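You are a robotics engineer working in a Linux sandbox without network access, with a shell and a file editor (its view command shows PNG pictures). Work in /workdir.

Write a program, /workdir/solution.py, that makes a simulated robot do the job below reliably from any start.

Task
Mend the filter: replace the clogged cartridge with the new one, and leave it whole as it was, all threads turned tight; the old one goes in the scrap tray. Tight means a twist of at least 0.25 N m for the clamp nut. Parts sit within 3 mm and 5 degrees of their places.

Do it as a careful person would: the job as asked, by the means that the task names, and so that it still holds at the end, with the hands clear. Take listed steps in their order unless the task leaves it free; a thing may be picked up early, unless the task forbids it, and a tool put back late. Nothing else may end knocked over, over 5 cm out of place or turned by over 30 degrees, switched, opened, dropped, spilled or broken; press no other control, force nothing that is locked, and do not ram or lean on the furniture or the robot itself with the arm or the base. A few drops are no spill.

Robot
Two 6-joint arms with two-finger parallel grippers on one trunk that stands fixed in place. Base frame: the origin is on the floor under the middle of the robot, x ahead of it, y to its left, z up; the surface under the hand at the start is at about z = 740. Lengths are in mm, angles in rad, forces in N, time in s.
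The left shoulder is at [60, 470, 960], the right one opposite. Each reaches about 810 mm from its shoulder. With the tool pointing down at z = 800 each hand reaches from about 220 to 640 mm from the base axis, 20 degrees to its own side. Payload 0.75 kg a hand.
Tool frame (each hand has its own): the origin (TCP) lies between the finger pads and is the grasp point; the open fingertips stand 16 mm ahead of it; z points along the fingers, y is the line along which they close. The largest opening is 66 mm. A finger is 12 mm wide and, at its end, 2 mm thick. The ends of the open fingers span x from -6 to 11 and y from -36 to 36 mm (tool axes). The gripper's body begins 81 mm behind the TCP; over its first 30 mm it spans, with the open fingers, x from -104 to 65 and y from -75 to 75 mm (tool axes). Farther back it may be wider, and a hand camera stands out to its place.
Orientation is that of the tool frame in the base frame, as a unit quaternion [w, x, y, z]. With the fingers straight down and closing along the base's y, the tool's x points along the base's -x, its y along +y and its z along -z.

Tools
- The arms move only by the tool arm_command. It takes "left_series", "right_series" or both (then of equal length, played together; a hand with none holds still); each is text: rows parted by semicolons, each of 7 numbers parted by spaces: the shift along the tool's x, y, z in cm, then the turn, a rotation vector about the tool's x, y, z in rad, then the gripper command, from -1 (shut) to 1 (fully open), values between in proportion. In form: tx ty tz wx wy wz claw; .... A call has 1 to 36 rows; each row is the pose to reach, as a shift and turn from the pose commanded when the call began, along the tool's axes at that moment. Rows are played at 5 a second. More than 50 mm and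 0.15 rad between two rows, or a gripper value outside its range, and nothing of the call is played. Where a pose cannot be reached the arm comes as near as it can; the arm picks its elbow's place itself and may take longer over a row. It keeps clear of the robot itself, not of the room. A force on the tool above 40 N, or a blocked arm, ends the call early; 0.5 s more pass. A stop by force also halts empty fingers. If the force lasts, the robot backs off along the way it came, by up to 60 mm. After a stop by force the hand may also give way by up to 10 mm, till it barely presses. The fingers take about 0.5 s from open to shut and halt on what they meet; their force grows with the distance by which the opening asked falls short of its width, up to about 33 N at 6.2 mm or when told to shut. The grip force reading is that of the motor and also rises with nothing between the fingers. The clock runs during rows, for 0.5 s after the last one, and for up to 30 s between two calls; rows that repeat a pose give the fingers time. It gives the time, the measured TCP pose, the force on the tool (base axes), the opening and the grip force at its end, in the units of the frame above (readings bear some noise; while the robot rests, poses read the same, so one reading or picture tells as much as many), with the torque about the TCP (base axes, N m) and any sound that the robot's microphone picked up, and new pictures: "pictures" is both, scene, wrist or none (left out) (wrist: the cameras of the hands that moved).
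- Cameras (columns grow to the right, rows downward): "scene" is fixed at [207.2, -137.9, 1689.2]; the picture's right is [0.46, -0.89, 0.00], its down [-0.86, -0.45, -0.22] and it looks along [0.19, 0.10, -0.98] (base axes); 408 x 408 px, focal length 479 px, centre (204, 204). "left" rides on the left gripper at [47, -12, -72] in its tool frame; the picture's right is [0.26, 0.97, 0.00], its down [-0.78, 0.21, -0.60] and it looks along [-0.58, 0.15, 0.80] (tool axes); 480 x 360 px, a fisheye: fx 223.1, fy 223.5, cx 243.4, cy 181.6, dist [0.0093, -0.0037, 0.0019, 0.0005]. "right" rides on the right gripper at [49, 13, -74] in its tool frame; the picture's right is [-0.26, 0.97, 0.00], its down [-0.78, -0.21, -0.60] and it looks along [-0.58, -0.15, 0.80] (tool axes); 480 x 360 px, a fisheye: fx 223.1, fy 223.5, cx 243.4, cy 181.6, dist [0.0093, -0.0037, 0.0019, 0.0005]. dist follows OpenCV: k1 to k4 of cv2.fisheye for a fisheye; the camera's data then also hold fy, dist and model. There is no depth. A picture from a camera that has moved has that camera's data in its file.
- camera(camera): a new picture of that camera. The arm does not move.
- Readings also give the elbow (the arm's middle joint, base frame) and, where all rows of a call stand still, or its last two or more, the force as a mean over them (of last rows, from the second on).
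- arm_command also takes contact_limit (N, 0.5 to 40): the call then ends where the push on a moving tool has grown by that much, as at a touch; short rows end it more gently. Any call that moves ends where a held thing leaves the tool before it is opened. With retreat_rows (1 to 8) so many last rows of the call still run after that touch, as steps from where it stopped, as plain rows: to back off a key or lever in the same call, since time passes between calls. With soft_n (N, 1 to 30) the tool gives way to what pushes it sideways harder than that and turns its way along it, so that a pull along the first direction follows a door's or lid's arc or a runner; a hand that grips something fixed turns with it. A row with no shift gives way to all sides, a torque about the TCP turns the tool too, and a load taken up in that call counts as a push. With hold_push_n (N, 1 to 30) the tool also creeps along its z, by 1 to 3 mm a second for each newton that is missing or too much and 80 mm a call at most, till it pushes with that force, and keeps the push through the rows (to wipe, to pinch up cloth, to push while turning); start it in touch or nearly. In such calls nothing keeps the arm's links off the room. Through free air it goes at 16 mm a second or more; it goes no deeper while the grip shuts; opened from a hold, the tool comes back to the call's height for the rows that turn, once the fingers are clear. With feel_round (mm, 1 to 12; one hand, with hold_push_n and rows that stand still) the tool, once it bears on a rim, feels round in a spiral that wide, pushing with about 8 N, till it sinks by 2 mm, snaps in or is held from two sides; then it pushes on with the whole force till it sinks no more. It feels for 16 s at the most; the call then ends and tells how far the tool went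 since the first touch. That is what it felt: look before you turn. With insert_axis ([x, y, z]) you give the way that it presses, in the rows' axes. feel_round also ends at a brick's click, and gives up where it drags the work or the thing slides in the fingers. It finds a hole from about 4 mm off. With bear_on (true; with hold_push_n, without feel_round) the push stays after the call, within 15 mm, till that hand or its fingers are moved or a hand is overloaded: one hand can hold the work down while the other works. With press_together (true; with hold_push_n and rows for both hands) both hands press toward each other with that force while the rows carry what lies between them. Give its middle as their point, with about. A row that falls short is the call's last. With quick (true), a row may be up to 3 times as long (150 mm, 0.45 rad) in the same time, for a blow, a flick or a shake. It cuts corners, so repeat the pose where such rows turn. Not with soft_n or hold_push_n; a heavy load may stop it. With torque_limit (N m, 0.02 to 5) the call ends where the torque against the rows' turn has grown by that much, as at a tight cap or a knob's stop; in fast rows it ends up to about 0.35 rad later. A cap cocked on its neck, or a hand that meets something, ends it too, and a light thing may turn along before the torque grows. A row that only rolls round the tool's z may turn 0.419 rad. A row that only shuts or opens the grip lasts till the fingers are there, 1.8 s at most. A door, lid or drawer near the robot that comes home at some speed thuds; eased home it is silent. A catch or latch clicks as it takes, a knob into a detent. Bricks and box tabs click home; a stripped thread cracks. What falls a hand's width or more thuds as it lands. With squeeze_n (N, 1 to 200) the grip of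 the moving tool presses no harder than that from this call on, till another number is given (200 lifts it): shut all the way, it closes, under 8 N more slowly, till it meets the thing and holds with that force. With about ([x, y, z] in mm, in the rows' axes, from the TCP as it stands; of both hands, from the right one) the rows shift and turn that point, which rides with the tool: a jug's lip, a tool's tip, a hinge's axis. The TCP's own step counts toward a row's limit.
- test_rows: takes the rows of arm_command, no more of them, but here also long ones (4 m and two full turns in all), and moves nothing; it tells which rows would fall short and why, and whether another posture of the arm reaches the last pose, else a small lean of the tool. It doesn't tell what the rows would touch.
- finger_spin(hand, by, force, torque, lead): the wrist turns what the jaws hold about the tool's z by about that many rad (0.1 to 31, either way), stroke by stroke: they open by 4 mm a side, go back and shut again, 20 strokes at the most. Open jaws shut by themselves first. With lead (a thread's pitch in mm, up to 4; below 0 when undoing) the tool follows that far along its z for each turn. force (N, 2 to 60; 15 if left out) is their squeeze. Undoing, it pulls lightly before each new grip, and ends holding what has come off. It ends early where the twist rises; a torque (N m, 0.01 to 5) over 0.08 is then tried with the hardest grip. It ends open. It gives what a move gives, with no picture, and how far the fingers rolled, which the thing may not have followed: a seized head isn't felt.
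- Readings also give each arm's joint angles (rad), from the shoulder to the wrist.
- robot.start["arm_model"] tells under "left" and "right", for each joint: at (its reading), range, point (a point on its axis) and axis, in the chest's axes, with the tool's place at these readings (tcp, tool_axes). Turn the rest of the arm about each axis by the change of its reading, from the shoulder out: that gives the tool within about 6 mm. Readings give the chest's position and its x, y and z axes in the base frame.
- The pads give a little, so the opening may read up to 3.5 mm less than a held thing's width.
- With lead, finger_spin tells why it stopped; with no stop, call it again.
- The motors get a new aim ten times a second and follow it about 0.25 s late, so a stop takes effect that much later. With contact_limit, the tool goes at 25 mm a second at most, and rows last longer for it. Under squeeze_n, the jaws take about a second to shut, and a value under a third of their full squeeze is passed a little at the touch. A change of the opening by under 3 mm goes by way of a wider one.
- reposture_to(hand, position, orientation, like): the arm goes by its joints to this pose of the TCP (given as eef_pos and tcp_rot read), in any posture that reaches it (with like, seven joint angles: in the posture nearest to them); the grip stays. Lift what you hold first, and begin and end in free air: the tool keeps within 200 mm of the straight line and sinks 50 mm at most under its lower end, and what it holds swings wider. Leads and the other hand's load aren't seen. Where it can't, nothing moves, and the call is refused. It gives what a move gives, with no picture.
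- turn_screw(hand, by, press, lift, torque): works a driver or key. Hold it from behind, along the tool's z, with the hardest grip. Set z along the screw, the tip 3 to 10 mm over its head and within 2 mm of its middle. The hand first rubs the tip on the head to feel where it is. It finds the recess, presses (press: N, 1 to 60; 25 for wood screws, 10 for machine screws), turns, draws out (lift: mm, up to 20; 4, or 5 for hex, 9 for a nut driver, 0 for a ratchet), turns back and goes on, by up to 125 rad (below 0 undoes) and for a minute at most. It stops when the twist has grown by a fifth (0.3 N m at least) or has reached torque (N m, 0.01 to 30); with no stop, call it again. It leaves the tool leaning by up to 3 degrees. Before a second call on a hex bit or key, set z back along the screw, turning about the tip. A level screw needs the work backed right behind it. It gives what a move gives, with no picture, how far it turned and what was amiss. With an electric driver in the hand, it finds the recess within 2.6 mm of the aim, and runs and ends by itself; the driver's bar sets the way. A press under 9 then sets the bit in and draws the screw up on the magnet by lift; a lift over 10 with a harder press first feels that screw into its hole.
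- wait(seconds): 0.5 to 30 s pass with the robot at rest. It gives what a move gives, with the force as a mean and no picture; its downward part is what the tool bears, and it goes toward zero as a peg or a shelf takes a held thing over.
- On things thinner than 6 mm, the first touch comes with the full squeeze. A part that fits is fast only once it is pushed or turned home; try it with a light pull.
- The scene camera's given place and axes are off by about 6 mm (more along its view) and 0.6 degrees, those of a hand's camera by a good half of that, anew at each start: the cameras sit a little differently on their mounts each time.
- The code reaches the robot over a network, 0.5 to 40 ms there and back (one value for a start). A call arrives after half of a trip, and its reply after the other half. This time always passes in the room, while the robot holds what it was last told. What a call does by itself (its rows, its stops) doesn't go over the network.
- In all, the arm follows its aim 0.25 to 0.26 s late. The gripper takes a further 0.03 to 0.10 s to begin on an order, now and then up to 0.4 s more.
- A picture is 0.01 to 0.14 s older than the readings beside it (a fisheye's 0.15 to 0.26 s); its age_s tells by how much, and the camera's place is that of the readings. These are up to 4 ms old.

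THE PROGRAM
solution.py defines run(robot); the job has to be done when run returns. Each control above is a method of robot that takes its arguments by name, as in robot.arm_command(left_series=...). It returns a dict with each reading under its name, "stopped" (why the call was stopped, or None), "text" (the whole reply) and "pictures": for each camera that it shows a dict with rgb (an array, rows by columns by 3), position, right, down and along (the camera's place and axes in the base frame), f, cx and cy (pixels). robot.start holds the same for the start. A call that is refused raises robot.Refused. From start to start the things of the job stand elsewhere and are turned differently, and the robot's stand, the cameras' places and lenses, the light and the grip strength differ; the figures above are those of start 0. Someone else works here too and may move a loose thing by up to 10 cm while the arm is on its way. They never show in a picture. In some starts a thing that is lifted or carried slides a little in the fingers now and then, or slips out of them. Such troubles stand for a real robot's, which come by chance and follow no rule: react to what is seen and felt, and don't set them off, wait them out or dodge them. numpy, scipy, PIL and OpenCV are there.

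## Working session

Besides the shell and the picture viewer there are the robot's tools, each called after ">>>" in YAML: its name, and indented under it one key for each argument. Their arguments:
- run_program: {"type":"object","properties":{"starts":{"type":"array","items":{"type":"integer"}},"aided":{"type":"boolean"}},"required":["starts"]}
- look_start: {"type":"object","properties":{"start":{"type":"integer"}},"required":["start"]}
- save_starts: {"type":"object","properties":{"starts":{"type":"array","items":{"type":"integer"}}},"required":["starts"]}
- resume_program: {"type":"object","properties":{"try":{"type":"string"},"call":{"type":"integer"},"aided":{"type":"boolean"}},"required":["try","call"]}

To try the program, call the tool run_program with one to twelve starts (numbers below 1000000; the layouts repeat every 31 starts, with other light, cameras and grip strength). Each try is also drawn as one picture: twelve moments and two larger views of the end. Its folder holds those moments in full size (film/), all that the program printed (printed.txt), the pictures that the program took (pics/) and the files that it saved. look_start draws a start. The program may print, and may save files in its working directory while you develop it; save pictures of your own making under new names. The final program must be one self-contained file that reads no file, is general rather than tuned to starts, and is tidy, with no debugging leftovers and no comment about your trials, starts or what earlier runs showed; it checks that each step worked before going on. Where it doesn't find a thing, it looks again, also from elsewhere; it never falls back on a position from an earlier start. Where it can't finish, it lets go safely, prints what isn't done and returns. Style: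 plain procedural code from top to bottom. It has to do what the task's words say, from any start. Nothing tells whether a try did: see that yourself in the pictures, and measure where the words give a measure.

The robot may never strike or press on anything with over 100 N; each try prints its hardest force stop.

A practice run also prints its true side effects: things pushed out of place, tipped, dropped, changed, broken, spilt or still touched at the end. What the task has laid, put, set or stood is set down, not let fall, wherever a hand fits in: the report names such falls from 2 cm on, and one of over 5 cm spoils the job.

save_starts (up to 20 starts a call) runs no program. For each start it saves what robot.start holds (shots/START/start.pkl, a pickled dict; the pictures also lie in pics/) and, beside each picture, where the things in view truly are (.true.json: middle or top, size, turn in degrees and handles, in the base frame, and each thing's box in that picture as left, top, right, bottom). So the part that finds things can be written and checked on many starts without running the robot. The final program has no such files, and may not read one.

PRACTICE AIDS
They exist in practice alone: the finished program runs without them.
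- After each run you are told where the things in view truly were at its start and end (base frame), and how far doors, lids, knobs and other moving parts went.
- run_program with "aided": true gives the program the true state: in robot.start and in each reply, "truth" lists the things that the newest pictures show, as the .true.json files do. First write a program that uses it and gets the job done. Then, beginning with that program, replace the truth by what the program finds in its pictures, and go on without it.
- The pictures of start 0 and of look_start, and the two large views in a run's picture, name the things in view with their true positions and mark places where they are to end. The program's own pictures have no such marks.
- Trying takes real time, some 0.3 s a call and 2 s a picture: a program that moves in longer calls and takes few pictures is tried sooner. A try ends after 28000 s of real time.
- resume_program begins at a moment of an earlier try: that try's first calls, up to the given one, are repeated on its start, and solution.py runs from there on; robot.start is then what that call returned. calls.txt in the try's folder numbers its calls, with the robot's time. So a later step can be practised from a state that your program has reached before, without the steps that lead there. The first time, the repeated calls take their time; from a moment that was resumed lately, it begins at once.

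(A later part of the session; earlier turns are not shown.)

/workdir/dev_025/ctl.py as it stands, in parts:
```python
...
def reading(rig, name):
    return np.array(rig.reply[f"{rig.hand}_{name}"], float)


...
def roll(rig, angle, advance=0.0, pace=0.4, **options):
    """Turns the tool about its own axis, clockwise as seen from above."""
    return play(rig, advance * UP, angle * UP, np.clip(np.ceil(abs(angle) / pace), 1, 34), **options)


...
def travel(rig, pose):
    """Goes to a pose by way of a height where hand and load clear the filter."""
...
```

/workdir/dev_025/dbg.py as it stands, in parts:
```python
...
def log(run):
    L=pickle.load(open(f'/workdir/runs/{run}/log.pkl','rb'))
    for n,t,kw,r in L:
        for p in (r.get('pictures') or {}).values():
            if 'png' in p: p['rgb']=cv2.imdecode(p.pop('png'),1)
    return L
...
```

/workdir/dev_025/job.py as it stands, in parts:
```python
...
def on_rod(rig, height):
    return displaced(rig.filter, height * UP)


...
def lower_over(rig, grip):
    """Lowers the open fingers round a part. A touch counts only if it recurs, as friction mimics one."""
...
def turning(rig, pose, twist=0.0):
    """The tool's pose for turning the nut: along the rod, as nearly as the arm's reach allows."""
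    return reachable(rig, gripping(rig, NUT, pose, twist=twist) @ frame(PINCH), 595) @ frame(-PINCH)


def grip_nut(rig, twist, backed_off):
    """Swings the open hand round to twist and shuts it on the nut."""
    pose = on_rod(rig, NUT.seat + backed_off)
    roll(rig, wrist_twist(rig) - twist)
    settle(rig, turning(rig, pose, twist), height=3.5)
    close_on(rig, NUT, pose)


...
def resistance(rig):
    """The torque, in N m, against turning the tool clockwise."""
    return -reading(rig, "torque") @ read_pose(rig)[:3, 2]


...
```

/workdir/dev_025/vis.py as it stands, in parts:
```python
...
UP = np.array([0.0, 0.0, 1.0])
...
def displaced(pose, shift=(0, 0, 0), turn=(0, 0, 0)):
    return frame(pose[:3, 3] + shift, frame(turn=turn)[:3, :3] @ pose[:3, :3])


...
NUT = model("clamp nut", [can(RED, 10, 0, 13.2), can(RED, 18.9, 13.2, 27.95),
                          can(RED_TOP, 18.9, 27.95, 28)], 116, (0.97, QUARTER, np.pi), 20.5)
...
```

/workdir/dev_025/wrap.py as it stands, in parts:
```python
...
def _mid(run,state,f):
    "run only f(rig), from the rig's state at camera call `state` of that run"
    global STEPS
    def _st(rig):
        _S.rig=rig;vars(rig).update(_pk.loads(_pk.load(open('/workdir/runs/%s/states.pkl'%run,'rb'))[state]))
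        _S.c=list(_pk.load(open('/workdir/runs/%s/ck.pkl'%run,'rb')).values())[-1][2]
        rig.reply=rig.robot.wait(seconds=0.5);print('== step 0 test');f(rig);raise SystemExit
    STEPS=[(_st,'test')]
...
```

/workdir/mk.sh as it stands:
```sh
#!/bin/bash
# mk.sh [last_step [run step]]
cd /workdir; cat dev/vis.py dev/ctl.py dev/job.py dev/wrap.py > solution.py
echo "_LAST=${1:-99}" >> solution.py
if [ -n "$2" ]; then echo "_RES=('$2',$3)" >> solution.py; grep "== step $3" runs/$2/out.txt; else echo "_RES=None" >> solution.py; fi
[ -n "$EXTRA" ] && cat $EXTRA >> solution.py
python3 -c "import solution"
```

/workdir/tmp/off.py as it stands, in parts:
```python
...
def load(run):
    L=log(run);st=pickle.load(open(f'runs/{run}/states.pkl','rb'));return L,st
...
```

```bash
cd /workdir && cat > tmp/t18.py <<'E'
from off import *
np.set_printoptions(precision=2,suppress=True,linewidth=220)
for r in sys.argv[1:]:
    L=pickle.load(open('runs/'+r+'/log.pkl','rb'))
    rig=SimpleNamespace(hand='left')
    print('==',r)
    out=[];w=[]
    for i,(n,t,k,rep) in enumerate(L):
        if n!='arm_command' or 'screw_on' not in t: continue
        rig.reply=rep;t=t.split('screw_on/')[1]
        q=rep['left_joint angles'][-1];m=S.resistance(rig)
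        if t=='roll': out.append('%s(%.2f %.2f)'%('STOP' if rep['stopped'] else 'roll',q,m))
        elif t.startswith('wrench'): out.append('w(%.3f %.2f)'%(q,m))
        elif t.endswith('close_on/set_fingers'): out.append('| c(%.3f %.2f)'%(q,m))
        elif t.startswith(('loosen','let_go/set')): out.append('o(%.3f %.2f)'%(q,m))
    print(' '.join(out))
E
python3 tmp/t18.py 025_start128 025_start131 025_start127 025_start101
```

```text
== 025_start128
o(-0.003 -0.01) | c(2.510 0.03) roll(-2.49 0.03) o(-2.496 0.09) | c(2.492 -0.01) roll(-2.48 0.08) o(-2.489 0.04) | c(2.506 -0.07) roll(-2.48 0.11) o(-2.494 0.02) | c(2.491 -0.04) roll(-2.48 0.10) o(-2.489 0.05) | c(2.491 -0.07) roll(-2.48 0.10) o(-2.494 0.00) | c(2.515 0.07) roll(-2.48 0.09) o(-2.492 0.04) | c(2.503 -0.09) roll(-2.48 0.07) o(-2.491 0.07) | c(2.487 -0.06) roll(-2.48 0.09) o(-2.489 0.00) | c(2.496 -0.01) STOP(-0.99 -0.34) o(-0.979 -0.07) | c(0.511 -0.14) w(0.510 0.35) w(0.480 0.36) w(0.457 0.26) w(0.424 0.25) w(0.403 0.30) w(0.382 0.36) w(0.365 0.41) w(0.337 0.42) w(0.312 0.48) w(0.290 0.53) w(0.262 0.56) o(0.243 0.03)
== 025_start131
o(-0.009 0.03) | c(2.512 -0.06) roll(-2.49 0.08) o(-2.491 0.03) | c(2.489 -0.06) roll(-2.48 0.11) o(-2.494 0.08) | c(2.496 -0.10) roll(-2.48 0.08) o(-2.491 0.03) | c(2.487 -0.04) roll(-2.48 0.07) o(-2.492 0.06) | c(2.494 -0.04) roll(-2.48 0.09) o(-2.492 0.07) | c(2.505 -0.11) roll(-2.48 0.07) o(-2.487 0.07) | c(2.487 -0.10) roll(-2.48 0.05) o(-2.485 0.08) | c(2.487 -0.01) STOP(-1.79 -0.39) o(-1.775 -0.06) | c(0.504 -0.08) w(0.504 0.38) w(0.482 0.49) w(0.457 0.52) w(0.431 0.50) o(0.421 0.06)
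== 025_start127
o(-0.026 -0.03) | c(2.471 0.03) roll(-2.49 0.12) o(-2.499 0.05) | c(2.494 -0.07) roll(-2.48 0.08) o(-2.489 0.04) | c(2.470 0.02) roll(-2.48 0.10) o(-2.492 0.06) | c(2.470 0.05) roll(-2.48 0.08) o(-2.499 -0.05) | c(2.496 0.01) roll(-2.48 0.07) o(-2.492 0.04) | c(2.487 0.04) roll(-2.50 0.09) o(-2.503 0.05) | c(2.468 -0.01) roll(-2.48 0.09) o(-2.499 -0.01) | c(2.492 0.02) STOP(-1.18 -0.36) o(-1.161 -0.04) | c(0.497 0.05) w(0.489 0.45) w(0.463 0.44) w(0.440 0.52) w(0.417 0.58) o(0.396 0.09)
== 025_start101
o(-0.003 -0.05) | c(2.503 0.05) roll(-2.48 0.07) o(-2.496 0.05) | c(2.491 -0.05) roll(-2.48 0.08) o(-2.494 0.10) | c(2.510 0.01) roll(-2.50 0.11) o(-2.499 0.04) | c(2.505 -0.02) roll(-2.48 0.12) o(-2.489 0.07) | c(2.505 -0.02) roll(-2.48 0.07) o(-2.492 0.03) | c(2.505 -0.05) roll(-2.48 0.10) o(-2.494 0.03) | c(2.494 -0.01) roll(-2.49 0.10) o(-2.492 0.06) | c(2.506 -0.03) STOP(-0.70 -0.35) o(-0.688 -0.07) | c(0.508 -0.08) w(0.506 0.22) w(0.480 0.33) w(0.456 0.35) w(0.429 0.32) w(0.410 0.34) w(0.386 0.35) w(0.361 0.41) w(0.339 0.43) w(0.314 0.46) w(0.284 0.49) w(0.265 0.51) w(0.239 0.60) o(0.223 0.05)
```

```bash
cd /workdir && python3 - <<'E'
import pickle
for r in ['025_start131','025_start128']:
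    L=pickle.load(open(f'runs/{r}/log.pkl','rb'));st=pickle.load(open(f'runs/{r}/states.pkl','rb'))
    print(r,list(st)[-3:],[(i,L[i][1].split('screw_on/')[-1]) for i in range(len(L)-10,len(L))])
E
cat > tmp/x.py <<'E'
def _exp(rig):
    def steps(n,a):
        o=[]
        for _ in range(n):
            roll(rig,a);o.append('%.3f %.2f'%(reading(rig,'joint angles')[-1],resistance(rig)))
        return ' | '.join(o)
    print('start',_nut(rig))
    rig.places[NUT.name]=on_rod(rig,NUT.seat)
    grip=turning(rig,rig.places[NUT.name]);travel(rig,displaced(grip,45*UP));lower_over(rig,grip)
    roll(rig,-0.8)
    print('free cw',steps(14,0.025));print('free ccw',steps(14,-0.025))
    grip_nut(rig,0.0,0);print('gripped',_nut(rig))
    for k in range(5):
        print('undo',steps(8,-0.025),_nut(rig))
    for k in range(7):
        print('tighten',steps(8,0.025),_nut(rig))
def _nut(rig):
    r=rig.robot.camera(camera=rig.hand)
    return [(t['centre'],t.get('turn',t)) for t in r['truth'] if t['name']=='clamp nut']
_mid('025_start131',_N,_exp)
E
python3 -c "
import pickle;print(list(pickle.load(open('runs/025_start131/states.pkl','rb')))[-1])" > tmp/n; sed -i "s/_N,/$(cat tmp/n),/" tmp/x.py; EXTRA=tmp/x.py ./mk.sh; tail -5 runs/025_start131/calls.txt | cut -c1-120
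```

```text
025_start131 [279, 282, 328] [(321, 'wrench/roll'), (322, 'wrench/roll'), (323, 'wrench/roll'), (324, 'wrench/roll'), (325, 'let_go/set_fingers'), (326, 'let_go/move/push'), (327, 'seat_gap/hand_picture'), (328, 'seat_gap/hand_picture'), (329, 'withdraw/set_fingers'), (330, 'withdraw/go_to_lookout/travel/move/push')]
025_start128 [271, 274, 339] [(332, 'wrench/roll'), (333, 'wrench/roll'), (334, 'wrench/roll'), (335, 'wrench/roll'), (336, 'let_go/set_fingers'), (337, 'let_go/move/push'), (338, 'seat_gap/hand_picture'), (339, 'seat_gap/hand_picture'), (340, 'withdraw/set_fingers'), (341, 'withdraw/go_to_lookout/travel/move/push')]
326 428.6 s arm_command
327 429.6 s wait
328 429.6 s camera
329 430.8 s arm_command
330 433.3 s arm_command
```

>>> resume_program:
  try: "025_start131"
  call: 328
  aided: true

```text
start 131: the program ran to its end; ended at 532 s after 151 calls; force stops 0; side effects: cf knob is still touched; picture: runs/026_start131/film.png
truly, at the start (base frame, mm): new cartridge middle [531.0, 301.0, 770.0], turned -145.0 degrees; filter dome middle [465.0, 110.0, 818.0], turned -90.0 degrees; clamp nut middle [465.0, 110.0, 870.0], turned -90.0 degrees; clogged cartridge middle [465.0, 110.0, 818.0], turned -90.0 degrees; scrap top [465.0, -70.0, 744.0], turned -90.0 degrees; scrap tray middle [465.0, -70.0, 757.0], turned -90.0 degrees; green hose plug middle [300.0, 459.0, 748.0], turned 90.0 degrees; blue hose plug middle [340.0, 459.0, 748.0], turned 90.0 degrees; white hose plug middle [380.0, 459.0, 748.0], turned 90.0 degrees; orange work t-shirt middle [409.0, -409.0, 782.0], its own corners (two of the hem, then the upper outer ends) [[454.0, -313.0, 742.0], [307.0, -380.0, 742.0], [314.0, -431.0, 753.0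], [458.0, -375.0, 741.0]], the middle of its top edge [314.0, -448.0, 742.0], 13% lying open; red hose plug middle [420.0, 459.0, 748.0], turned 90.0 degrees; yellow hose plug middle [460.0, 459.0, 748.0], turned 90.0 degrees
truly, at the end (base frame, mm): new cartridge middle [465.0, 111.0, 818.0], turned -164.0 degrees; filter dome middle [465.0, 110.0, 818.0], turned -91.0 degrees; clamp nut middle [465.0, 110.0, 870.0], turned 152.0 degrees; clogged cartridge middle [429.0, -48.0, 774.0], turned -101.0 degrees; scrap top [465.0, -70.0, 744.0], turned -90.0 degrees; scrap tray middle [465.0, -70.0, 757.0], turned -90.0 degrees; filter leaflet middle [745.0, 226.0, 873.0], turned -102.0 degrees; orange work t-shirt middle [409.0, -409.0, 782.0], its own corners (two of the hem, then the upper outer ends) [[454.0, -313.0, 742.0], [307.0, -380.0, 742.0], [314.0, -431.0, 753.0], [458.0, -375.0, 741.0]], the middle of its top edge [314.0, -448.0, 742.0], 13% lying open; yellow hose plug middle [460.0, 459.0, 748.0], turned 90.0 degrees; red hose plug middle [420.0, 459.0, 748.0], turned 90.0 degrees; white hose plug middle [380.0, 459.0, 748.0], turned 90.0 degrees
```

```bash
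cd /workdir && grep -E "^(start|free|gripped|undo|tighten|CRASH)" runs/026_start131/out.txt | cut -c1-330
```

```text
start [([465.0, 110.0, 870.0], {'name': 'clamp nut', 'centre': [465.0, 110.0, 870.0], 'size': [38.0, 38.0, 28.0], 'yaw': 166.0, 'tilt': 0, 'foot_top_z': [856.0, 884.0]})]
free cw 0.778 0.08 | 0.752 0.04 | 0.728 0.09 | 0.696 0.08 | 0.677 0.07 | 0.651 0.10 | 0.625 0.09 | 0.599 0.07 | 0.574 0.06 | 0.550 0.09 | 0.524 0.10 | 0.501 0.06 | 0.471 0.06 | 0.456 0.03
free ccw 0.463 -0.06 | 0.485 -0.07 | 0.510 -0.10 | 0.534 -0.05 | 0.557 -0.07 | 0.586 -0.04 | 0.611 -0.04 | 0.637 -0.06 | 0.660 -0.03 | 0.684 -0.02 | 0.710 -0.05 | 0.735 -0.08 | 0.761 -0.07 | 0.785 -0.05
gripped [([465.0, 110.0, 870.0], {'name': 'clamp nut', 'centre': [465.0, 110.0, 870.0], 'size': [38.0, 38.0, 28.0], 'yaw': 166.0, 'tilt': 0, 'foot_top_z': [856.0, 884.0]})]
undo 0.009 -0.37 | 0.037 -0.33 | 0.056 -0.41 | 0.091 -0.38 | 0.115 -0.32 | 0.138 -0.36 | 0.173 -0.21 | 0.192 -0.21 [([465.0, 110.0, 870.0], {'name': 'clamp nut', 'centre': [465.0, 110.0, 870.0], 'size': [38.0, 38.0, 28.0], 'yaw': 168.0, 'tilt': 0, 'foot_top_z': [856.0, 884.0]})]
undo 0.211 -0.35 | 0.244 -0.29 | 0.257 -0.45 | 0.284 -0.42 | 0.309 -0.35 | 0.337 -0.31 | 0.370 -0.30 | 0.387 -0.28 [([465.0, 110.0, 870.0], {'name': 'clamp nut', 'centre': [465.0, 110.0, 870.0], 'size': [38.0, 38.0, 28.0], 'yaw': 176.0, 'tilt': 0, 'foot_top_z': [856.0, 884.0]})]
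undo 0.419 -0.24 | 0.443 -0.23 | 0.466 -0.20 | 0.485 -0.23 | 0.522 -0.17 | 0.546 -0.17 | 0.571 -0.15 | 0.597 -0.16 [([465.0, 110.0, 870.0], {'name': 'clamp nut', 'centre': [465.0, 110.0, 870.0], 'size': [38.0, 38.0, 28.0], 'yaw': -172.0, 'tilt': 0, 'foot_top_z': [856.0, 884.0]})]
undo 0.621 -0.16 | 0.649 -0.10 | 0.667 -0.13 | 0.700 -0.14 | 0.717 -0.09 | 0.747 -0.11 | 0.773 -0.08 | 0.798 -0.12 [([465.0, 110.0, 870.0], {'name': 'clamp nut', 'centre': [465.0, 110.0, 870.0], 'size': [38.0, 38.0, 28.0], 'yaw': -161.0, 'tilt': 0, 'foot_top_z': [856.0, 884.0]})]
undo 0.820 -0.11 | 0.850 -0.11 | 0.871 -0.08 | 0.895 -0.12 | 0.923 -0.11 | 0.944 -0.12 | 0.972 -0.11 | 0.993 -0.07 [([465.0, 110.0, 870.0], {'name': 'clamp nut', 'centre': [465.0, 110.0, 870.0], 'size': [38.0, 38.0, 28.0], 'yaw': -149.0, 'tilt': 0, 'foot_top_z': [856.0, 884.0]})]
tighten 0.993 0.11 | 0.963 0.10 | 0.935 0.11 | 0.915 0.09 | 0.887 0.09 | 0.867 0.11 | 0.834 0.06 | 0.815 0.07 [([465.0, 110.0, 870.0], {'name': 'clamp nut', 'centre': [465.0, 110.0, 870.0], 'size': [38.0, 38.0, 28.0], 'yaw': -160.0, 'tilt': 0, 'foot_top_z': [856.0, 884.0]})]
tighten 0.787 0.08 | 0.766 0.04 | 0.737 0.11 | 0.717 0.05 | 0.689 0.13 | 0.661 0.13 | 0.641 0.17 | 0.611 0.16 [([465.0, 110.0, 870.0], {'name': 'clamp nut', 'centre': [465.0, 110.0, 870.0], 'size': [38.0, 38.0, 28.0], 'yaw': -171.0, 'tilt': 0, 'foot_top_z': [856.0, 884.0]})]
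tighten 0.593 0.16 | 0.567 0.17 | 0.541 0.21 | 0.515 0.22 | 0.494 0.23 | 0.468 0.23 | 0.443 0.24 | 0.421 0.29 [([465.0, 110.0, 870.0], {'name': 'clamp nut', 'centre': [465.0, 110.0, 870.0], 'size': [38.0, 38.0, 28.0], 'yaw': 178.0, 'tilt': 0, 'foot_top_z': [856.0, 884.0]})]
tighten 0.396 0.30 | 0.374 0.33 | 0.349 0.37 | 0.325 0.34 | 0.300 0.42 | 0.276 0.45 | 0.250 0.46 | 0.227 0.47 [([465.0, 110.0, 870.0], {'name': 'clamp nut', 'centre': [465.0, 110.0, 870.0], 'size': [38.0, 38.0, 28.0], 'yaw': 167.0, 'tilt': 0, 'foot_top_z': [856.0, 884.0]})]
tighten 0.199 0.53 | 0.182 0.62 | 0.157 0.60 | 0.127 0.66 | 0.105 0.69 | 0.082 0.69 | 0.061 0.74 | 0.035 0.76 [([465.0, 110.0, 870.0], {'name': 'clamp nut', 'centre': [465.0, 110.0, 870.0], 'size': [38.0, 38.0, 28.0], 'yaw': 158.0, 'tilt': 0, 'foot_top_z': [856.0, 884.0]})]
tighten 0.007 0.79 | -0.014 0.77 | -0.035 0.86 | -0.059 0.88 | -0.082 0.89 | -0.112 0.79 | -0.134 0.79 | -0.157 0.73 [([465.0, 110.0, 870.0], {'name': 'clamp nut', 'centre': [465.0, 110.0, 870.0], 'size': [38.0, 38.0, 28.0], 'yaw': 154.0, 'tilt': 0, 'foot_top_z': [856.0, 884.0]})]
tighten -0.185 0.79 | -0.211 0.84 | -0.234 0.81 | -0.257 0.71 | -0.290 0.59 | -0.325 0.59 | -0.337 0.80 | -0.365 0.64 [([465.0, 110.0, 870.0], {'name': 'clamp nut', 'centre': [465.0, 110.0, 870.0], 'size': [38.0, 38.0, 28.0], 'yaw': 152.0, 'tilt': 0, 'foot_top_z': [856.0, 884.0]})]
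```

```bash
cd /workdir && ./mk.sh && tail -3 solution.py
```

```text
    return t and (t[0]['centre'],t[0]['tilt'])
_LAST=99
_RES=None
```

>>> run_program:
  starts: [12,13,14,15,16,17,18,19,20]
  aided: false

```text
start 12: the program ran to its end; ended at 343 s after 241 calls; force stops 0; side effects: none; picture: runs/027_start12/film.png
truly, at the start (base frame, mm): new cartridge middle [514.0, -12.0, 770.0], turned 98.0 degrees; filter dome middle [415.0, 60.0, 818.0], turned -90.0 degrees; clamp nut middle [415.0, 60.0, 870.0], turned -90.0 degrees; clogged cartridge middle [415.0, 60.0, 818.0], turned -90.0 degrees; scrap top [415.0, -120.0, 744.0], turned -90.0 degrees; scrap tray middle [415.0, -120.0, 757.0], turned -90.0 degrees
truly, at the end (base frame, mm): new cartridge middle [416.0, 59.0, 818.0], turned 116.0 degrees; filter dome middle [315.0, -281.0, 769.0], turned -73.0 degrees; clamp nut middle [389.0, 226.0, 754.0], turned -108.0 degrees; clogged cartridge middle [376.0, -97.0, 774.0], turned -104.0 degrees; scrap top [415.0, -120.0, 744.0], turned -90.0 degrees; orange work t-shirt middle [359.0, -459.0, 782.0], its own corners (two of the hem, then the upper outer ends) [[404.0, -364.0, 742.0], [257.0, -430.0, 742.0], [264.0, -481.0, 753.0], [408.0, -425.0, 741.0]], the middle of its top edge [264.0, -498.0, 742.0], 12% lying open; scrap tray middle [415.0, -120.0, 757.0], turned -90.0 degrees
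Trying again: the dome slipped out of the fingers.
Stopped: the dome is nowhere to be seen. Not done: put the dome back; screw the clamp nut tight.

start 13: the program ran to its end; ended at 421 s after 326 calls; force stops 0; side effects: none; picture: runs/027_start13/film.png
truly, at the start (base frame, mm): new cartridge middle [487.0, 90.0, 770.0], turned 79.0 degrees; filter dome middle [415.0, -40.0, 818.0], turned -90.0 degrees; clamp nut middle [415.0, -40.0, 870.0], turned -90.0 degrees; clogged cartridge middle [415.0, -40.0, 818.0], turned -90.0 degrees; scrap top [415.0, -220.0, 744.0], turned -90.0 degrees; scrap tray middle [415.0, -220.0, 757.0], turned -90.0 degrees; white hose plug middle [330.0, 309.0, 748.0], turned 90.0 degrees; red hose plug middle [370.0, 309.0, 748.0], turned 90.0 degrees; blue hose plug middle [290.0, 309.0, 748.0], turned 90.0 degrees; yellow hose plug middle [410.0, 309.0, 748.0], turned 90.0 degrees; green hose plug middle [250.0, 309.0, 748.0], turned 90.0 degrees; filter leaflet middle [657.0, 51.0, 873.0], turned -86.0 degrees; orange work t-shirt middle [359.0, -559.0, 782.0], its own corners (two of the hem, then the upper outer ends) [[404.0, -464.0, 742.0], [257.0, -530.0, 742.0], [264.0, -581.0, 753.0], [408.0, -525.0, 741.0]], the middle of its top edge [264.0, -598.0, 742.0], 13% lying open
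truly, at the end (base frame, mm): new cartridge middle [416.0, -40.0, 818.0], turned 77.0 degrees; filter dome middle [416.0, -40.0, 818.0], turned -91.0 degrees; clamp nut middle [415.0, -40.0, 870.0], turned -134.0 degrees; clogged cartridge middle [415.0, -220.0, 774.0], turned -104.0 degrees; scrap top [415.0, -220.0, 744.0], turned -90.0 degrees; green hose plug middle [250.0, 309.0, 748.0], turned 90.0 degrees; blue hose plug middle [290.0, 309.0, 748.0], turned 90.0 degrees; white hose plug middle [330.0, 309.0, 748.0], turned 90.0 degrees; red hose plug middle [370.0, 309.0, 748.0], turned 90.0 degrees; yellow hose plug middle [410.0, 309.0, 748.0], turned 90.0 degrees; scrap tray middle [415.0, -220.0, 757.0], turned -90.0 degrees; orange work t-shirt middle [359.0, -559.0, 782.0], its own corners (two of the hem, then the upper outer ends) [[404.0, -464.0, 742.0], [257.0, -530.0, 742.0], [264.0, -581.0, 753.0], [408.0, -525.0, 741.0]], the middle of its top edge [264.0, -598.0, 742.0], 13% lying open
Done: the filter is whole and tight, and the clogged cartridge is in the tray.

start 14: the program ran to its end; ended at 406 s after 308 calls; force stops 0; side effects: none; picture: runs/027_start14/film.png
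truly, at the start (base frame, mm): new cartridge middle [520.0, 69.0, 770.0], turned -3.0 degrees; filter dome middle [415.0, 60.0, 818.0], turned -90.0 degrees; clamp nut middle [415.0, 60.0, 870.0], turned -90.0 degrees; clogged cartridge middle [415.0, 60.0, 818.0], turned -90.0 degrees; scrap top [415.0, -120.0, 744.0], turned -90.0 degrees; scrap tray middle [415.0, -120.0, 757.0], turned -90.0 degrees; blue hose plug middle [290.0, 409.0, 748.0], turned 90.0 degrees; white hose plug middle [330.0, 409.0, 748.0], turned 90.0 degrees; green hose plug middle [250.0, 409.0, 748.0], turned 90.0 degrees; red hose plug middle [370.0, 409.0, 748.0], turned 90.0 degrees; yellow hose plug middle [410.0, 409.0, 748.0], turned 90.0 degrees
truly, at the end (base frame, mm): new cartridge middle [416.0, 59.0, 818.0], turned -10.0 degrees; filter dome middle [414.0, 60.0, 818.0], turned -90.0 degrees; clamp nut middle [415.0, 60.0, 870.0], turned -142.0 degrees; clogged cartridge middle [376.0, -96.0, 774.0], turned -103.0 degrees; scrap top [415.0, -120.0, 744.0], turned -90.0 degrees; orange work t-shirt middle [359.0, -459.0, 782.0], its own corners (two of the hem, then the upper outer ends) [[404.0, -364.0, 742.0], [257.0, -430.0, 742.0], [264.0, -481.0, 753.0], [408.0, -425.0, 741.0]], the middle of its top edge [264.0, -498.0, 742.0], 13% lying open; white hose plug middle [330.0, 409.0, 748.0], turned 90.0 degrees; red hose plug middle [370.0, 409.0, 748.0], turned 90.0 degrees; yellow hose plug middle [410.0, 409.0, 748.0], turned 90.0 degrees; scrap tray middle [415.0, -120.0, 757.0], turned -90.0 degrees
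Done: the filter is whole and tight, and the clogged cartridge is in the tray.

start 15: the program ran to its end; ended at 409 s after 322 calls; force stops 0; side effects: none; picture: runs/027_start15/film.png
truly, at the start (base frame, mm): new cartridge middle [409.0, 229.0, 770.0], turned -26.0 degrees; filter dome middle [415.0, 60.0, 818.0], turned -90.0 degrees; clamp nut middle [415.0, 60.0, 870.0], turned -90.0 degrees; clogged cartridge middle [415.0, 60.0, 818.0], turned -90.0 degrees; scrap top [415.0, -120.0, 744.0], turned -90.0 degrees; scrap tray middle [415.0, -120.0, 757.0], turned -90.0 degrees; white hose plug middle [330.0, 409.0, 748.0], turned 90.0 degrees; blue hose plug middle [290.0, 409.0, 748.0], turned 90.0 degrees; red hose plug middle [370.0, 409.0, 748.0], turned 90.0 degrees; green hose plug middle [250.0, 409.0, 748.0], turned 90.0 degrees; yellow hose plug middle [410.0, 409.0, 748.0], turned 90.0 degrees; filter leaflet middle [667.0, 135.0, 873.0], turned -99.0 degrees
truly, at the end (base frame, mm): new cartridge middle [415.0, 60.0, 818.0], turned -40.0 degrees; filter dome middle [415.0, 60.0, 818.0], turned -90.0 degrees; clamp nut middle [415.0, 60.0, 870.0], turned -135.0 degrees; clogged cartridge middle [380.0, -98.0, 774.0], turned -104.0 degrees; scrap top [415.0, -120.0, 744.0], turned -90.0 degrees; orange work t-shirt middle [359.0, -459.0, 782.0], its own corners (two of the hem, then the upper outer ends) [[404.0, -364.0, 742.0], [257.0, -430.0, 742.0], [264.0, -481.0, 753.0], [408.0, -425.0, 741.0]], the middle of its top edge [264.0, -498.0, 742.0], 13% lying open; red hose plug middle [370.0, 409.0, 748.0], turned 90.0 degrees; yellow hose plug middle [410.0, 409.0, 748.0], turned 90.0 degrees; scrap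 tray middle [415.0, -120.0, 757.0], turned -90.0 degrees
Done: the filter is whole and tight, and the clogged cartridge is in the tray.

start 16: the program ran to its end; ended at 398 s after 307 calls; force stops 0; side effects: none; picture: runs/027_start16/film.png
truly, at the start (base frame, mm): new cartridge middle [345.0, 229.0, 770.0], turned -152.0 degrees; filter dome middle [415.0, 110.0, 818.0], turned -90.0 degrees; clamp nut middle [415.0, 110.0, 870.0], turned -90.0 degrees; clogged cartridge middle [415.0, 110.0, 818.0], turned -90.0 degrees; scrap top [415.0, -70.0, 744.0], turned -90.0 degrees; scrap tray middle [415.0, -70.0, 757.0], turned -90.0 degrees; yellow hose plug middle [410.0, 459.0, 748.0], turned 90.0 degrees; red hose plug middle [370.0, 459.0, 748.0], turned 90.0 degrees; white hose plug middle [330.0, 459.0, 748.0], turned 90.0 degrees; blue hose plug middle [290.0, 459.0, 748.0], turned 90.0 degrees; green hose plug middle [250.0, 459.0, 748.0], turned 90.0 degrees; filter leaflet middle [734.0, 165.0, 873.0], turned -91.0 degrees; orange work t-shirt middle [359.0, -409.0, 782.0], its own corners (two of the hem, then the upper outer ends) [[404.0, -314.0, 742.0], [257.0, -380.0, 742.0], [264.0, -431.0, 753.0], [408.0, -375.0, 741.0]], the middle of its top edge [264.0, -448.0, 742.0], 13% lying open
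truly, at the end (base frame, mm): new cartridge middle [416.0, 110.0, 818.0], turned -156.0 degrees; filter dome middle [415.0, 109.0, 818.0], turned -90.0 degrees; clamp nut middle [415.0, 110.0, 870.0], turned -131.0 degrees; clogged cartridge middle [404.0, -61.0, 774.0], turned -102.0 degrees; scrap top [415.0, -70.0, 744.0], turned -90.0 degrees; orange work t-shirt middle [359.0, -409.0, 782.0], its own corners (two of the hem, then the upper outer ends) [[404.0, -314.0, 742.0], [257.0, -380.0, 742.0], [264.0, -431.0, 753.0], [408.0, -375.0, 741.0]], the middle of its top edge [264.0, -448.0, 742.0], 13% lying open; white hose plug middle [330.0, 459.0, 748.0], turned 90.0 degrees; red hose plug middle [370.0, 459.0, 748.0], turned 90.0 degrees; yellow hose plug middle [410.0, 459.0, 748.0], turned 90.0 degrees
Done: the filter is whole and tight, and the clogged cartridge is in the tray.

start 17: the program ran to its end; ended at 432 s after 337 calls; force stops 0; side effects: none; picture: runs/027_start17/film.png
truly, at the start (base frame, mm): new cartridge middle [368.0, 143.0, 770.0], turned 24.0 degrees; filter dome middle [415.0, 10.0, 818.0], turned -90.0 degrees; clamp nut middle [415.0, 10.0, 870.0], turned -90.0 degrees; clogged cartridge middle [415.0, 10.0, 818.0], turned -90.0 degrees; scrap top [415.0, -170.0, 744.0], turned -90.0 degrees; scrap tray middle [415.0, -170.0, 757.0], turned -90.0 degrees; white hose plug middle [330.0, 359.0, 748.0], turned 90.0 degrees; blue hose plug middle [290.0, 359.0, 748.0], turned 90.0 degrees; red hose plug middle [370.0, 359.0, 748.0], turned 90.0 degrees; green hose plug middle [250.0, 359.0, 748.0], turned 90.0 degrees; yellow hose plug middle [410.0, 359.0, 748.0], turned 90.0 degrees; orange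 work t-shirt middle [359.0, -509.0, 782.0], its own corners (two of the hem, then the upper outer ends) [[404.0, -414.0, 742.0], [257.0, -480.0, 742.0], [264.0, -531.0, 753.0], [408.0, -475.0, 741.0]], the middle of its top edge [264.0, -548.0, 742.0], 13% lying open
truly, at the end (base frame, mm): new cartridge middle [415.0, 10.0, 818.0], turned -61.0 degrees; filter dome middle [415.0, 11.0, 818.0], turned -90.0 degrees; clamp nut middle [415.0, 10.0, 870.0], turned -154.0 degrees; clogged cartridge middle [384.0, -148.0, 774.0], turned -101.0 degrees; scrap top [415.0, -170.0, 744.0], turned -90.0 degrees; green hose plug middle [250.0, 359.0, 748.0], turned 90.0 degrees; blue hose plug middle [290.0, 359.0, 748.0], turned 90.0 degrees; orange work t-shirt middle [359.0, -509.0, 782.0], its own corners (two of the hem, then the upper outer ends) [[404.0, -414.0, 742.0], [257.0, -480.0, 742.0], [264.0, -531.0, 753.0], [408.0, -475.0, 741.0]], the middle of its top edge [264.0, -548.0, 742.0], 13% lying open; white hose plug middle [330.0, 359.0, 748.0], turned 90.0 degrees; red hose plug middle [370.0, 359.0, 748.0], turned 90.0 degrees; yellow hose plug middle [410.0, 359.0, 748.0], turned 90.0 degrees; scrap tray middle [415.0, -170.0, 757.0], turned -90.0 degrees
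Trying again: the new cartridge is not where it was.
Done: the filter is whole and tight, and the clogged cartridge is in the tray.

start 18: the program ran to its end; ended at 412 s after 314 calls; force stops 0; side effects: none; picture: runs/027_start18/film.png
truly, at the start (base frame, mm): new cartridge middle [305.0, 110.0, 770.0], turned -44.0 degrees; filter dome middle [415.0, 60.0, 818.0], turned -90.0 degrees; clamp nut middle [415.0, 60.0, 870.0], turned -90.0 degrees; clogged cartridge middle [415.0, 60.0, 818.0], turned -90.0 degrees; scrap top [415.0, -120.0, 744.0], turned -90.0 degrees; scrap tray middle [415.0, -120.0, 757.0], turned -90.0 degrees; filter leaflet middle [632.0, 131.0, 873.0], turned -96.0 degrees; white hose plug middle [330.0, 409.0, 748.0], turned 90.0 degrees; blue hose plug middle [290.0, 409.0, 748.0], turned 90.0 degrees; red hose plug middle [370.0, 409.0, 748.0], turned 90.0 degrees; green hose plug middle [250.0, 409.0, 748.0], turned 90.0 degrees; yellow hose plug middle [410.0, 409.0, 748.0], turned 90.0 degrees; orange work t-shirt middle [359.0, -459.0, 782.0], its own corners (two of the hem, then the upper outer ends) [[404.0, -364.0, 742.0], [257.0, -430.0, 742.0], [264.0, -481.0, 753.0], [408.0, -425.0, 741.0]], the middle of its top edge [264.0, -498.0, 742.0], 13% lying open
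truly, at the end (base frame, mm): new cartridge middle [414.0, 60.0, 818.0], turned -37.0 degrees; filter dome middle [414.0, 61.0, 818.0], turned -85.0 degrees; clamp nut middle [415.0, 60.0, 870.0], turned -159.0 degrees; clogged cartridge middle [376.0, -94.0, 774.0], turned -103.0 degrees; scrap top [415.0, -120.0, 744.0], turned -90.0 degrees; orange work t-shirt middle [359.0, -459.0, 782.0], its own corners (two of the hem, then the upper outer ends) [[404.0, -364.0, 742.0], [257.0, -430.0, 742.0], [264.0, -481.0, 753.0], [408.0, -425.0, 741.0]], the middle of its top edge [264.0, -498.0, 742.0], 13% lying open; green hose plug middle [250.0, 409.0, 748.0], turned 90.0 degrees; white hose plug middle [330.0, 409.0, 748.0], turned 90.0 degrees; red hose plug middle [370.0, 409.0, 748.0], turned 90.0 degrees; yellow hose plug middle [410.0, 409.0, 748.0], turned 90.0 degrees; scrap tray middle [415.0, -120.0, 757.0], turned -90.0 degrees
Done: the filter is whole and tight, and the clogged cartridge is in the tray.

start 19: the program ran to its end; ended at 511 s after 385 calls; force stops 0; side effects: none; picture: runs/027_start19/film.png
truly, at the start (base frame, mm): new cartridge middle [445.0, 82.0, 770.0], turned 31.0 degrees; filter dome middle [415.0, -40.0, 818.0], turned -90.0 degrees; clamp nut middle [415.0, -40.0, 870.0], turned -90.0 degrees; clogged cartridge middle [415.0, -40.0, 818.0], turned -90.0 degrees; scrap top [415.0, -220.0, 744.0], turned -90.0 degrees; scrap tray middle [415.0, -220.0, 757.0], turned -90.0 degrees; white hose plug middle [330.0, 309.0, 748.0], turned 90.0 degrees; red hose plug middle [370.0, 309.0, 748.0], turned 90.0 degrees; blue hose plug middle [290.0, 309.0, 748.0], turned 90.0 degrees; yellow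 hose plug middle [410.0, 309.0, 748.0], turned 90.0 degrees; green hose plug middle [250.0, 309.0, 748.0], turned 90.0 degrees; orange work t-shirt middle [359.0, -559.0, 782.0], its own corners (two of the hem, then the upper outer ends) [[404.0, -464.0, 742.0], [257.0, -530.0, 742.0], [264.0, -581.0, 753.0], [408.0, -525.0, 741.0]], the middle of its top edge [264.0, -598.0, 742.0], 13% lying open; filter leaflet middle [730.0, 76.0, 873.0], turned -102.0 degrees
truly, at the end (base frame, mm): new cartridge middle [414.0, -40.0, 818.0], turned 30.0 degrees; filter dome middle [416.0, -40.0, 818.0], turned 25.0 degrees; clamp nut middle [415.0, -40.0, 870.0], turned -132.0 degrees; clogged cartridge middle [418.0, -219.0, 774.0], turned -104.0 degrees; scrap top [415.0, -220.0, 744.0], turned -90.0 degrees; green hose plug middle [250.0, 309.0, 748.0], turned 90.0 degrees; blue hose plug middle [290.0, 309.0, 748.0], turned 90.0 degrees; white hose plug middle [330.0, 309.0, 748.0], turned 90.0 degrees; red hose plug middle [370.0, 309.0, 748.0], turned 90.0 degrees; yellow hose plug middle [410.0, 309.0, 748.0], turned 90.0 degrees; scrap tray middle [415.0, -220.0, 757.0], turned -90.0 degrees; orange work t-shirt middle [359.0, -559.0, 782.0], its own corners (two of the hem, then the upper outer ends) [[404.0, -464.0, 742.0], [257.0, -530.0, 742.0], [264.0, -581.0, 753.0], [408.0, -525.0, 741.0]], the middle of its top edge [264.0, -598.0, 742.0], 13% lying open
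Trying again: the new cartridge is not where it was.
Trying again: the dome slipped out of the fingers.
Done: the filter is whole and tight, and the clogged cartridge is in the tray.

start 20: the program ran to its end; ended at 612 s after 457 calls; force stops 0; side effects: none; picture: runs/027_start20/film.png
truly, at the start (base frame, mm): new cartridge middle [404.0, 235.0, 770.0], turned 37.0 degrees; filter dome middle [415.0, 110.0, 818.0], turned -90.0 degrees; clamp nut middle [415.0, 110.0, 870.0], turned -90.0 degrees; clogged cartridge middle [415.0, 110.0, 818.0], turned -90.0 degrees; scrap top [415.0, -70.0, 744.0], turned -90.0 degrees; scrap tray middle [415.0, -70.0, 757.0], turned -90.0 degrees
truly, at the end (base frame, mm): new cartridge middle [416.0, 110.0, 818.0], turned 48.0 degrees; filter dome middle [415.0, 111.0, 818.0], turned -159.0 degrees; clamp nut middle [415.0, 110.0, 870.0], turned -3.0 degrees; clogged cartridge middle [403.0, -62.0, 774.0], turned -102.0 degrees; scrap top [415.0, -70.0, 744.0], turned -90.0 degrees; orange work t-shirt middle [359.0, -409.0, 782.0], its own corners (two of the hem, then the upper outer ends) [[404.0, -313.0, 742.0], [257.0, -380.0, 742.0], [264.0, -431.0, 753.0], [408.0, -375.0, 741.0]], the middle of its top edge [264.0, -448.0, 742.0], 13% lying open; green hose plug middle [250.0, 459.0, 748.0], turned 90.0 degrees; blue hose plug middle [290.0, 459.0, 748.0], turned 90.0 degrees; white hose plug middle [330.0, 459.0, 748.0], turned 90.0 degrees; red hose plug middle [370.0, 459.0, 748.0], turned 90.0 degrees; yellow hose plug middle [410.0, 459.0, 748.0], turned 90.0 degrees
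Trying again: the dome slipped out of the fingers.
Trying again: the dome slipped out of the fingers.
Trying again: the dome is not where it was.
Trying again: the dome is not where it was.
Trying again: the dome is not where it was.
Trying again: the clamp nut is not where it was.
Done: the filter is whole and tight, and the clogged cartridge is in the tray.
```

```bash
cd /workdir && for s in 12 20; do echo "--- $s"; grep -E "recognise|look_again|Trying|search|let_go|seat_gap|== step|plan_grip|left the tool|free_spot|close_on" runs/027_start$s/out.txt | awk '/== step 2/{p=1} /== step 6/{p=0} p' | grep -v "cartridge at" | sed 's/ F \[[^]]*\]//; s/ foot .*//' | cut -c1-120; done; for s in 13 19; do python3 -c "
import pickle;ck=pickle.load(open('runs/027_start$s/ck.pkl','rb'));d=pickle.loads(ck[1][1]);print(d['hand'],d['filter'][:3,3])"; done
```

```text
--- 12
== step 2 take_dome_off call 96 t 137.6
#96 plan_grip lean 0.04 twist 0.00 stretch 543 cost 0
#103 close_on t147 tcp [416.6  60.1 849.9] ax [ 1.5 -2. ] op 56.5
#108 free_spot [268.   64.  738.9] twist 0.0
#120 let_go t167 tcp [264.4  68.2 851.6] ax [ 0.4 -1.5] op 65.9
#122 recognise 0.80 dome at [267.2  63.5 776.9] tilt 0 hd -59
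== step 3 scrap_old_cartridge call 122 t 168.1
#122 plan_grip lean 0.40 twist 0.00 stretch 467 cost 0
#130 close_on t178 tcp [415.2  63.5 840.2] ax [ 14.7 -16.9] op 36.1
#145 let_go t197 tcp [368.6 -84.2 834.8] ax [ 10.8 -19.8] op 51.8
== step 4 fit_new_cartridge call 147 t 197.7
#147 plan_grip lean 0.40 twist -0.40 stretch 590 cost 13
#163 close_on t214 tcp [512.9 -10.4 792.4] ax [  8.3 -21.2] op 36.1
#186 let_go t258 tcp [410.5  67.3 877.2] ax [ 11.7 -15.1] op 66.0
#188 seat_gap 0.8 None
== step 5 fit_dome call 188 t 258.9
#188 plan_grip lean 0.04 twist 0.00 stretch 451 cost 1
#193 recognise 0.85 dome at [267.4  63.9 776.9] tilt 0 hd -58
#198 look_again dome at [267.3  63.4 777.3] tilt 0 hd -39
#199 close_on t270 tcp [266.6  64.7 812.2] ax [ 1. -2.] op 56.3
   #200 rise/move/push row 9: the held thing left the tool  t273 tcp [266.5  67.1 937.3] ax [ 0.6 -0.8] op 44.9
Trying again: the dome slipped out of the fingers.
#204 seat_gap inf None
#207 recognise 0.00 dome at [232.8  26.  776.9] tilt 0 hd 0
#207 recognise 0.00 dome at [213.4  -6.1 776.9] tilt 0 hd 0
#207 recognise 0.00 dome at [415.9  37.4 776.9] tilt 0 hd 0
#210 search 0.67 dome at [461.6  12.  766.9] tilt 90 hd 150
#213 recognise 0.00 dome at [430.8  34.5 782.9] tilt 0 hd 0
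#213 recognise 0.00 dome at [422.8  28.3 782.9] tilt 0 hd 0
#213 recognise 0.21 dome at [595.7 148.5 773. ] tilt 90 hd 96
#215 search 0.60 dome at [590.1 156.7 776.9] tilt 0 hd 0
#218 recognise 0.17 dome at [606.7 152.1 767. ] tilt 90 hd -84
#218 recognise 0.17 dome at [606.7 152.1 767. ] tilt 90 hd -84
#218 recognise 0.17 dome at [606.7 152.1 767. ] tilt 90 hd -84
#221 search 0.51 dome at [682.4 232.3 776.9] tilt 0 hd 0
#224 search 0.57 dome at [564.3 154.3 776.9] tilt 0 hd 0
#227 search 0.71 dome at [784.4 432.3 766.9] tilt 90 hd 0
#230 recognise 0.13 dome at [863.5 398.4 777. ] tilt 180 hd 109
#230 recognise 0.21 dome at [900.9 380.5 767. ] tilt 90 hd 90
#230 recognise 0.23 dome at [900.9 379.9 767.1] tilt 90 hd -91
#234 search 0.63 dome at [679.5 237.1 766.9] tilt 90 hd 0
#237 recognise 0.21 dome at [682.2 219.5 766.9] tilt 90 hd -174
#237 recognise 0.21 dome at [682.2 219.5 766.9] tilt 90 hd -174
#237 recognise 0.15 dome at [905.4 200.2 777. ] tilt 180 hd -148
#239 search 0.55 dome at [358.6  99.8 776.9] tilt 0 hd 0
--- 20
== step 2 take_dome_off call 94 t 136.8
#94 plan_grip lean 0.00 twist 0.00 stretch 511 cost 0
#103 close_on t148 tcp [416.  115.  849.8] ax [-0.1 -0. ] op 56.8
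#108 free_spot [268.   64.  738.8] twist 0.0
Trying again: the dome slipped out of the fingers.
#114 seat_gap inf None
#117 search 0.68 dome at [409.6 232.6 776.8] tilt 0 hd 0
#120 recognise 0.11 dome at [421.6 218.2 766.9] tilt 90 hd -66
#120 recognise 0.11 dome at [421.6 218.2 766.9] tilt 90 hd -66
#120 recognise 0.18 dome at [601.5  74.9 766.9] tilt 90 hd -97
#122 search 0.90 dome at [229.6   0.  776.8] tilt 0 hd 0
#125 recognise 0.45 dome at [235.7   0.8 777.1] tilt 180 hd -119
#125 plan_grip lean 0.88 twist -1.42 stretch 504 cost 12
#129 recognise 0.48 dome at [233.5  -0.6 778.7] tilt 180 hd -101
#135 look_again dome at [233.9   0.4 779.4] tilt 179 hd -159
#141 close_on t196 tcp [238.8   4.3 773.9] ax [-38.6 -22.2] op 55.5
#141 free_spot [332.  352.  738.8] twist 1.6
Trying again: the dome slipped out of the fingers.
#154 seat_gap inf None
#157 recognise 0.00 dome at [198.7 -39.5 776.8] tilt 0 hd 0
#157 recognise 0.00 dome at [168.4 -69.3 776.8] tilt 0 hd 0
#157 recognise 0.17 dome at [148.6  26.8 766.9] tilt 90 hd -90
#160 search 0.88 dome at [228.  193.1 766.8] tilt 90 hd 60
#163 recognise 0.70 dome at [228.  191.2 766.3] tilt 90 hd -109
#163 plan_grip lean 0.93 twist -1.32 stretch 492 cost 38
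#167 recognise 0.23 dome at [211.7 192.3 766.9] tilt 90 hd 89
#167 recognise 0.24 dome at [211.7 192.3 766.9] tilt 90 hd 89
#167 recognise 0.24 dome at [211.7 192.4 767. ] tilt 90 hd 89
Trying again: the dome is not where it was.
#173 seat_gap inf None
#176 recognise 0.69 dome at [228.1 191.  766.4] tilt 90 hd -109
#176 plan_grip lean 0.93 twist -1.32 stretch 493 cost 38
#180 recognise 0.27 dome at [211.4 193.9 766.9] tilt 90 hd -91
#180 recognise 0.26 dome at [211.4 193.9 766.9] tilt 90 hd -91
#180 recognise 0.26 dome at [211.4 193.9 766.9] tilt 90 hd -91
Trying again: the dome is not where it was.
#187 seat_gap inf None
#190 recognise 0.61 dome at [228.4 191.7 766.8] tilt 90 hd -110
#190 plan_grip lean 0.91 twist -0.62 stretch 296 cost 165
#194 recognise 0.35 dome at [226.  186.  767.1] tilt 90 hd -114
#194 recognise 0.35 dome at [226.  186.  767.1] tilt 90 hd -114
#194 recognise 0.35 dome at [226.  186.  767.1] tilt 90 hd -114
Trying again: the dome is not where it was.
#200 seat_gap inf None
#203 recognise 0.65 dome at [228.3 191.5 766.6] tilt 90 hd -109
#203 plan_grip lean 0.91 twist -0.61 stretch 294 cost 168
#207 recognise 0.38 dome at [225.8 185.7 766.9] tilt 90 hd -115
#212 look_again dome at [228.3 188.9 769.9] tilt 90 hd 71
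#215 close_on t293 tcp [234.1 202.3 774.5] ax [-24.1 -38.1] op 56.4
#215 free_spot [332.  352.  738.8] twist 1.6
#227 let_go t314 tcp [329.6 364.5 831.7] ax [-14.8 -34.6] op 66.0
#227 plan_grip lean 0.00 twist 0.00 stretch 301 cost 0
#233 recognise 0.66 dome at [330.2 351.9 776.8] tilt 0 hd -17
#238 look_again dome at [330.5 351.6 776.9] tilt 0 hd -31
#240 close_on t328 tcp [330.1 351.  811.7] ax [-0.1 -0. ] op 56.6
#240 free_spot [268.   64.  738.8] twist 0.0
#252 let_go t345 tcp [266.2  69.8 851.4] ax [-0.4  0.7] op 66.1
#254 recognise 0.76 dome at [268.9  63.2 776.5] tilt 0 hd -32
== step 3 scrap_old_cartridge call 254 t 346.2
#254 plan_grip lean 0.36 twist 0.00 stretch 435 cost 0
#263 close_on t357 tcp [414.3 116.5 841.6] ax [ 14.4 -14.4] op 36.3
#280 let_go t377 tcp [396.2 -46.6 833. ] ax [ 10.7 -16.4] op 52.2
== step 4 fit_new_cartridge call 282 t 378.5
#282 plan_grip lean 0.16 twist -0.40 stretch 388 cost 0
#294 close_on t392 tcp [405.6 240.  794.4] ax [ 5.3 -7.8] op 36.7
#313 let_go t414 tcp [413.7 118.7 879.3] ax [ 5.4 -5.1] op 65.8
#315 seat_gap 1.3 None
== step 5 fit_dome call 315 t 414.8
#315 plan_grip lean 0.00 twist 0.00 stretch 460 cost 0
#320 recognise 0.69 dome at [268.9  63.7 776.6] tilt 0 hd -63
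#325 look_again dome at [268.8  63.5 777. ] tilt 0 hd -58
#328 close_on t428 tcp [269.5  63.2 810.1] ax [0.2 0. ] op 56.6
#352 let_go t454 tcp [412.4 118.3 877.5] ax [-1.2  1.2] op 65.7
#354 seat_gap -0.8 None
right [418.83066454 -41.75806102 740.55913345]
right [409.06376715 -28.81078729 738.91573968]
```

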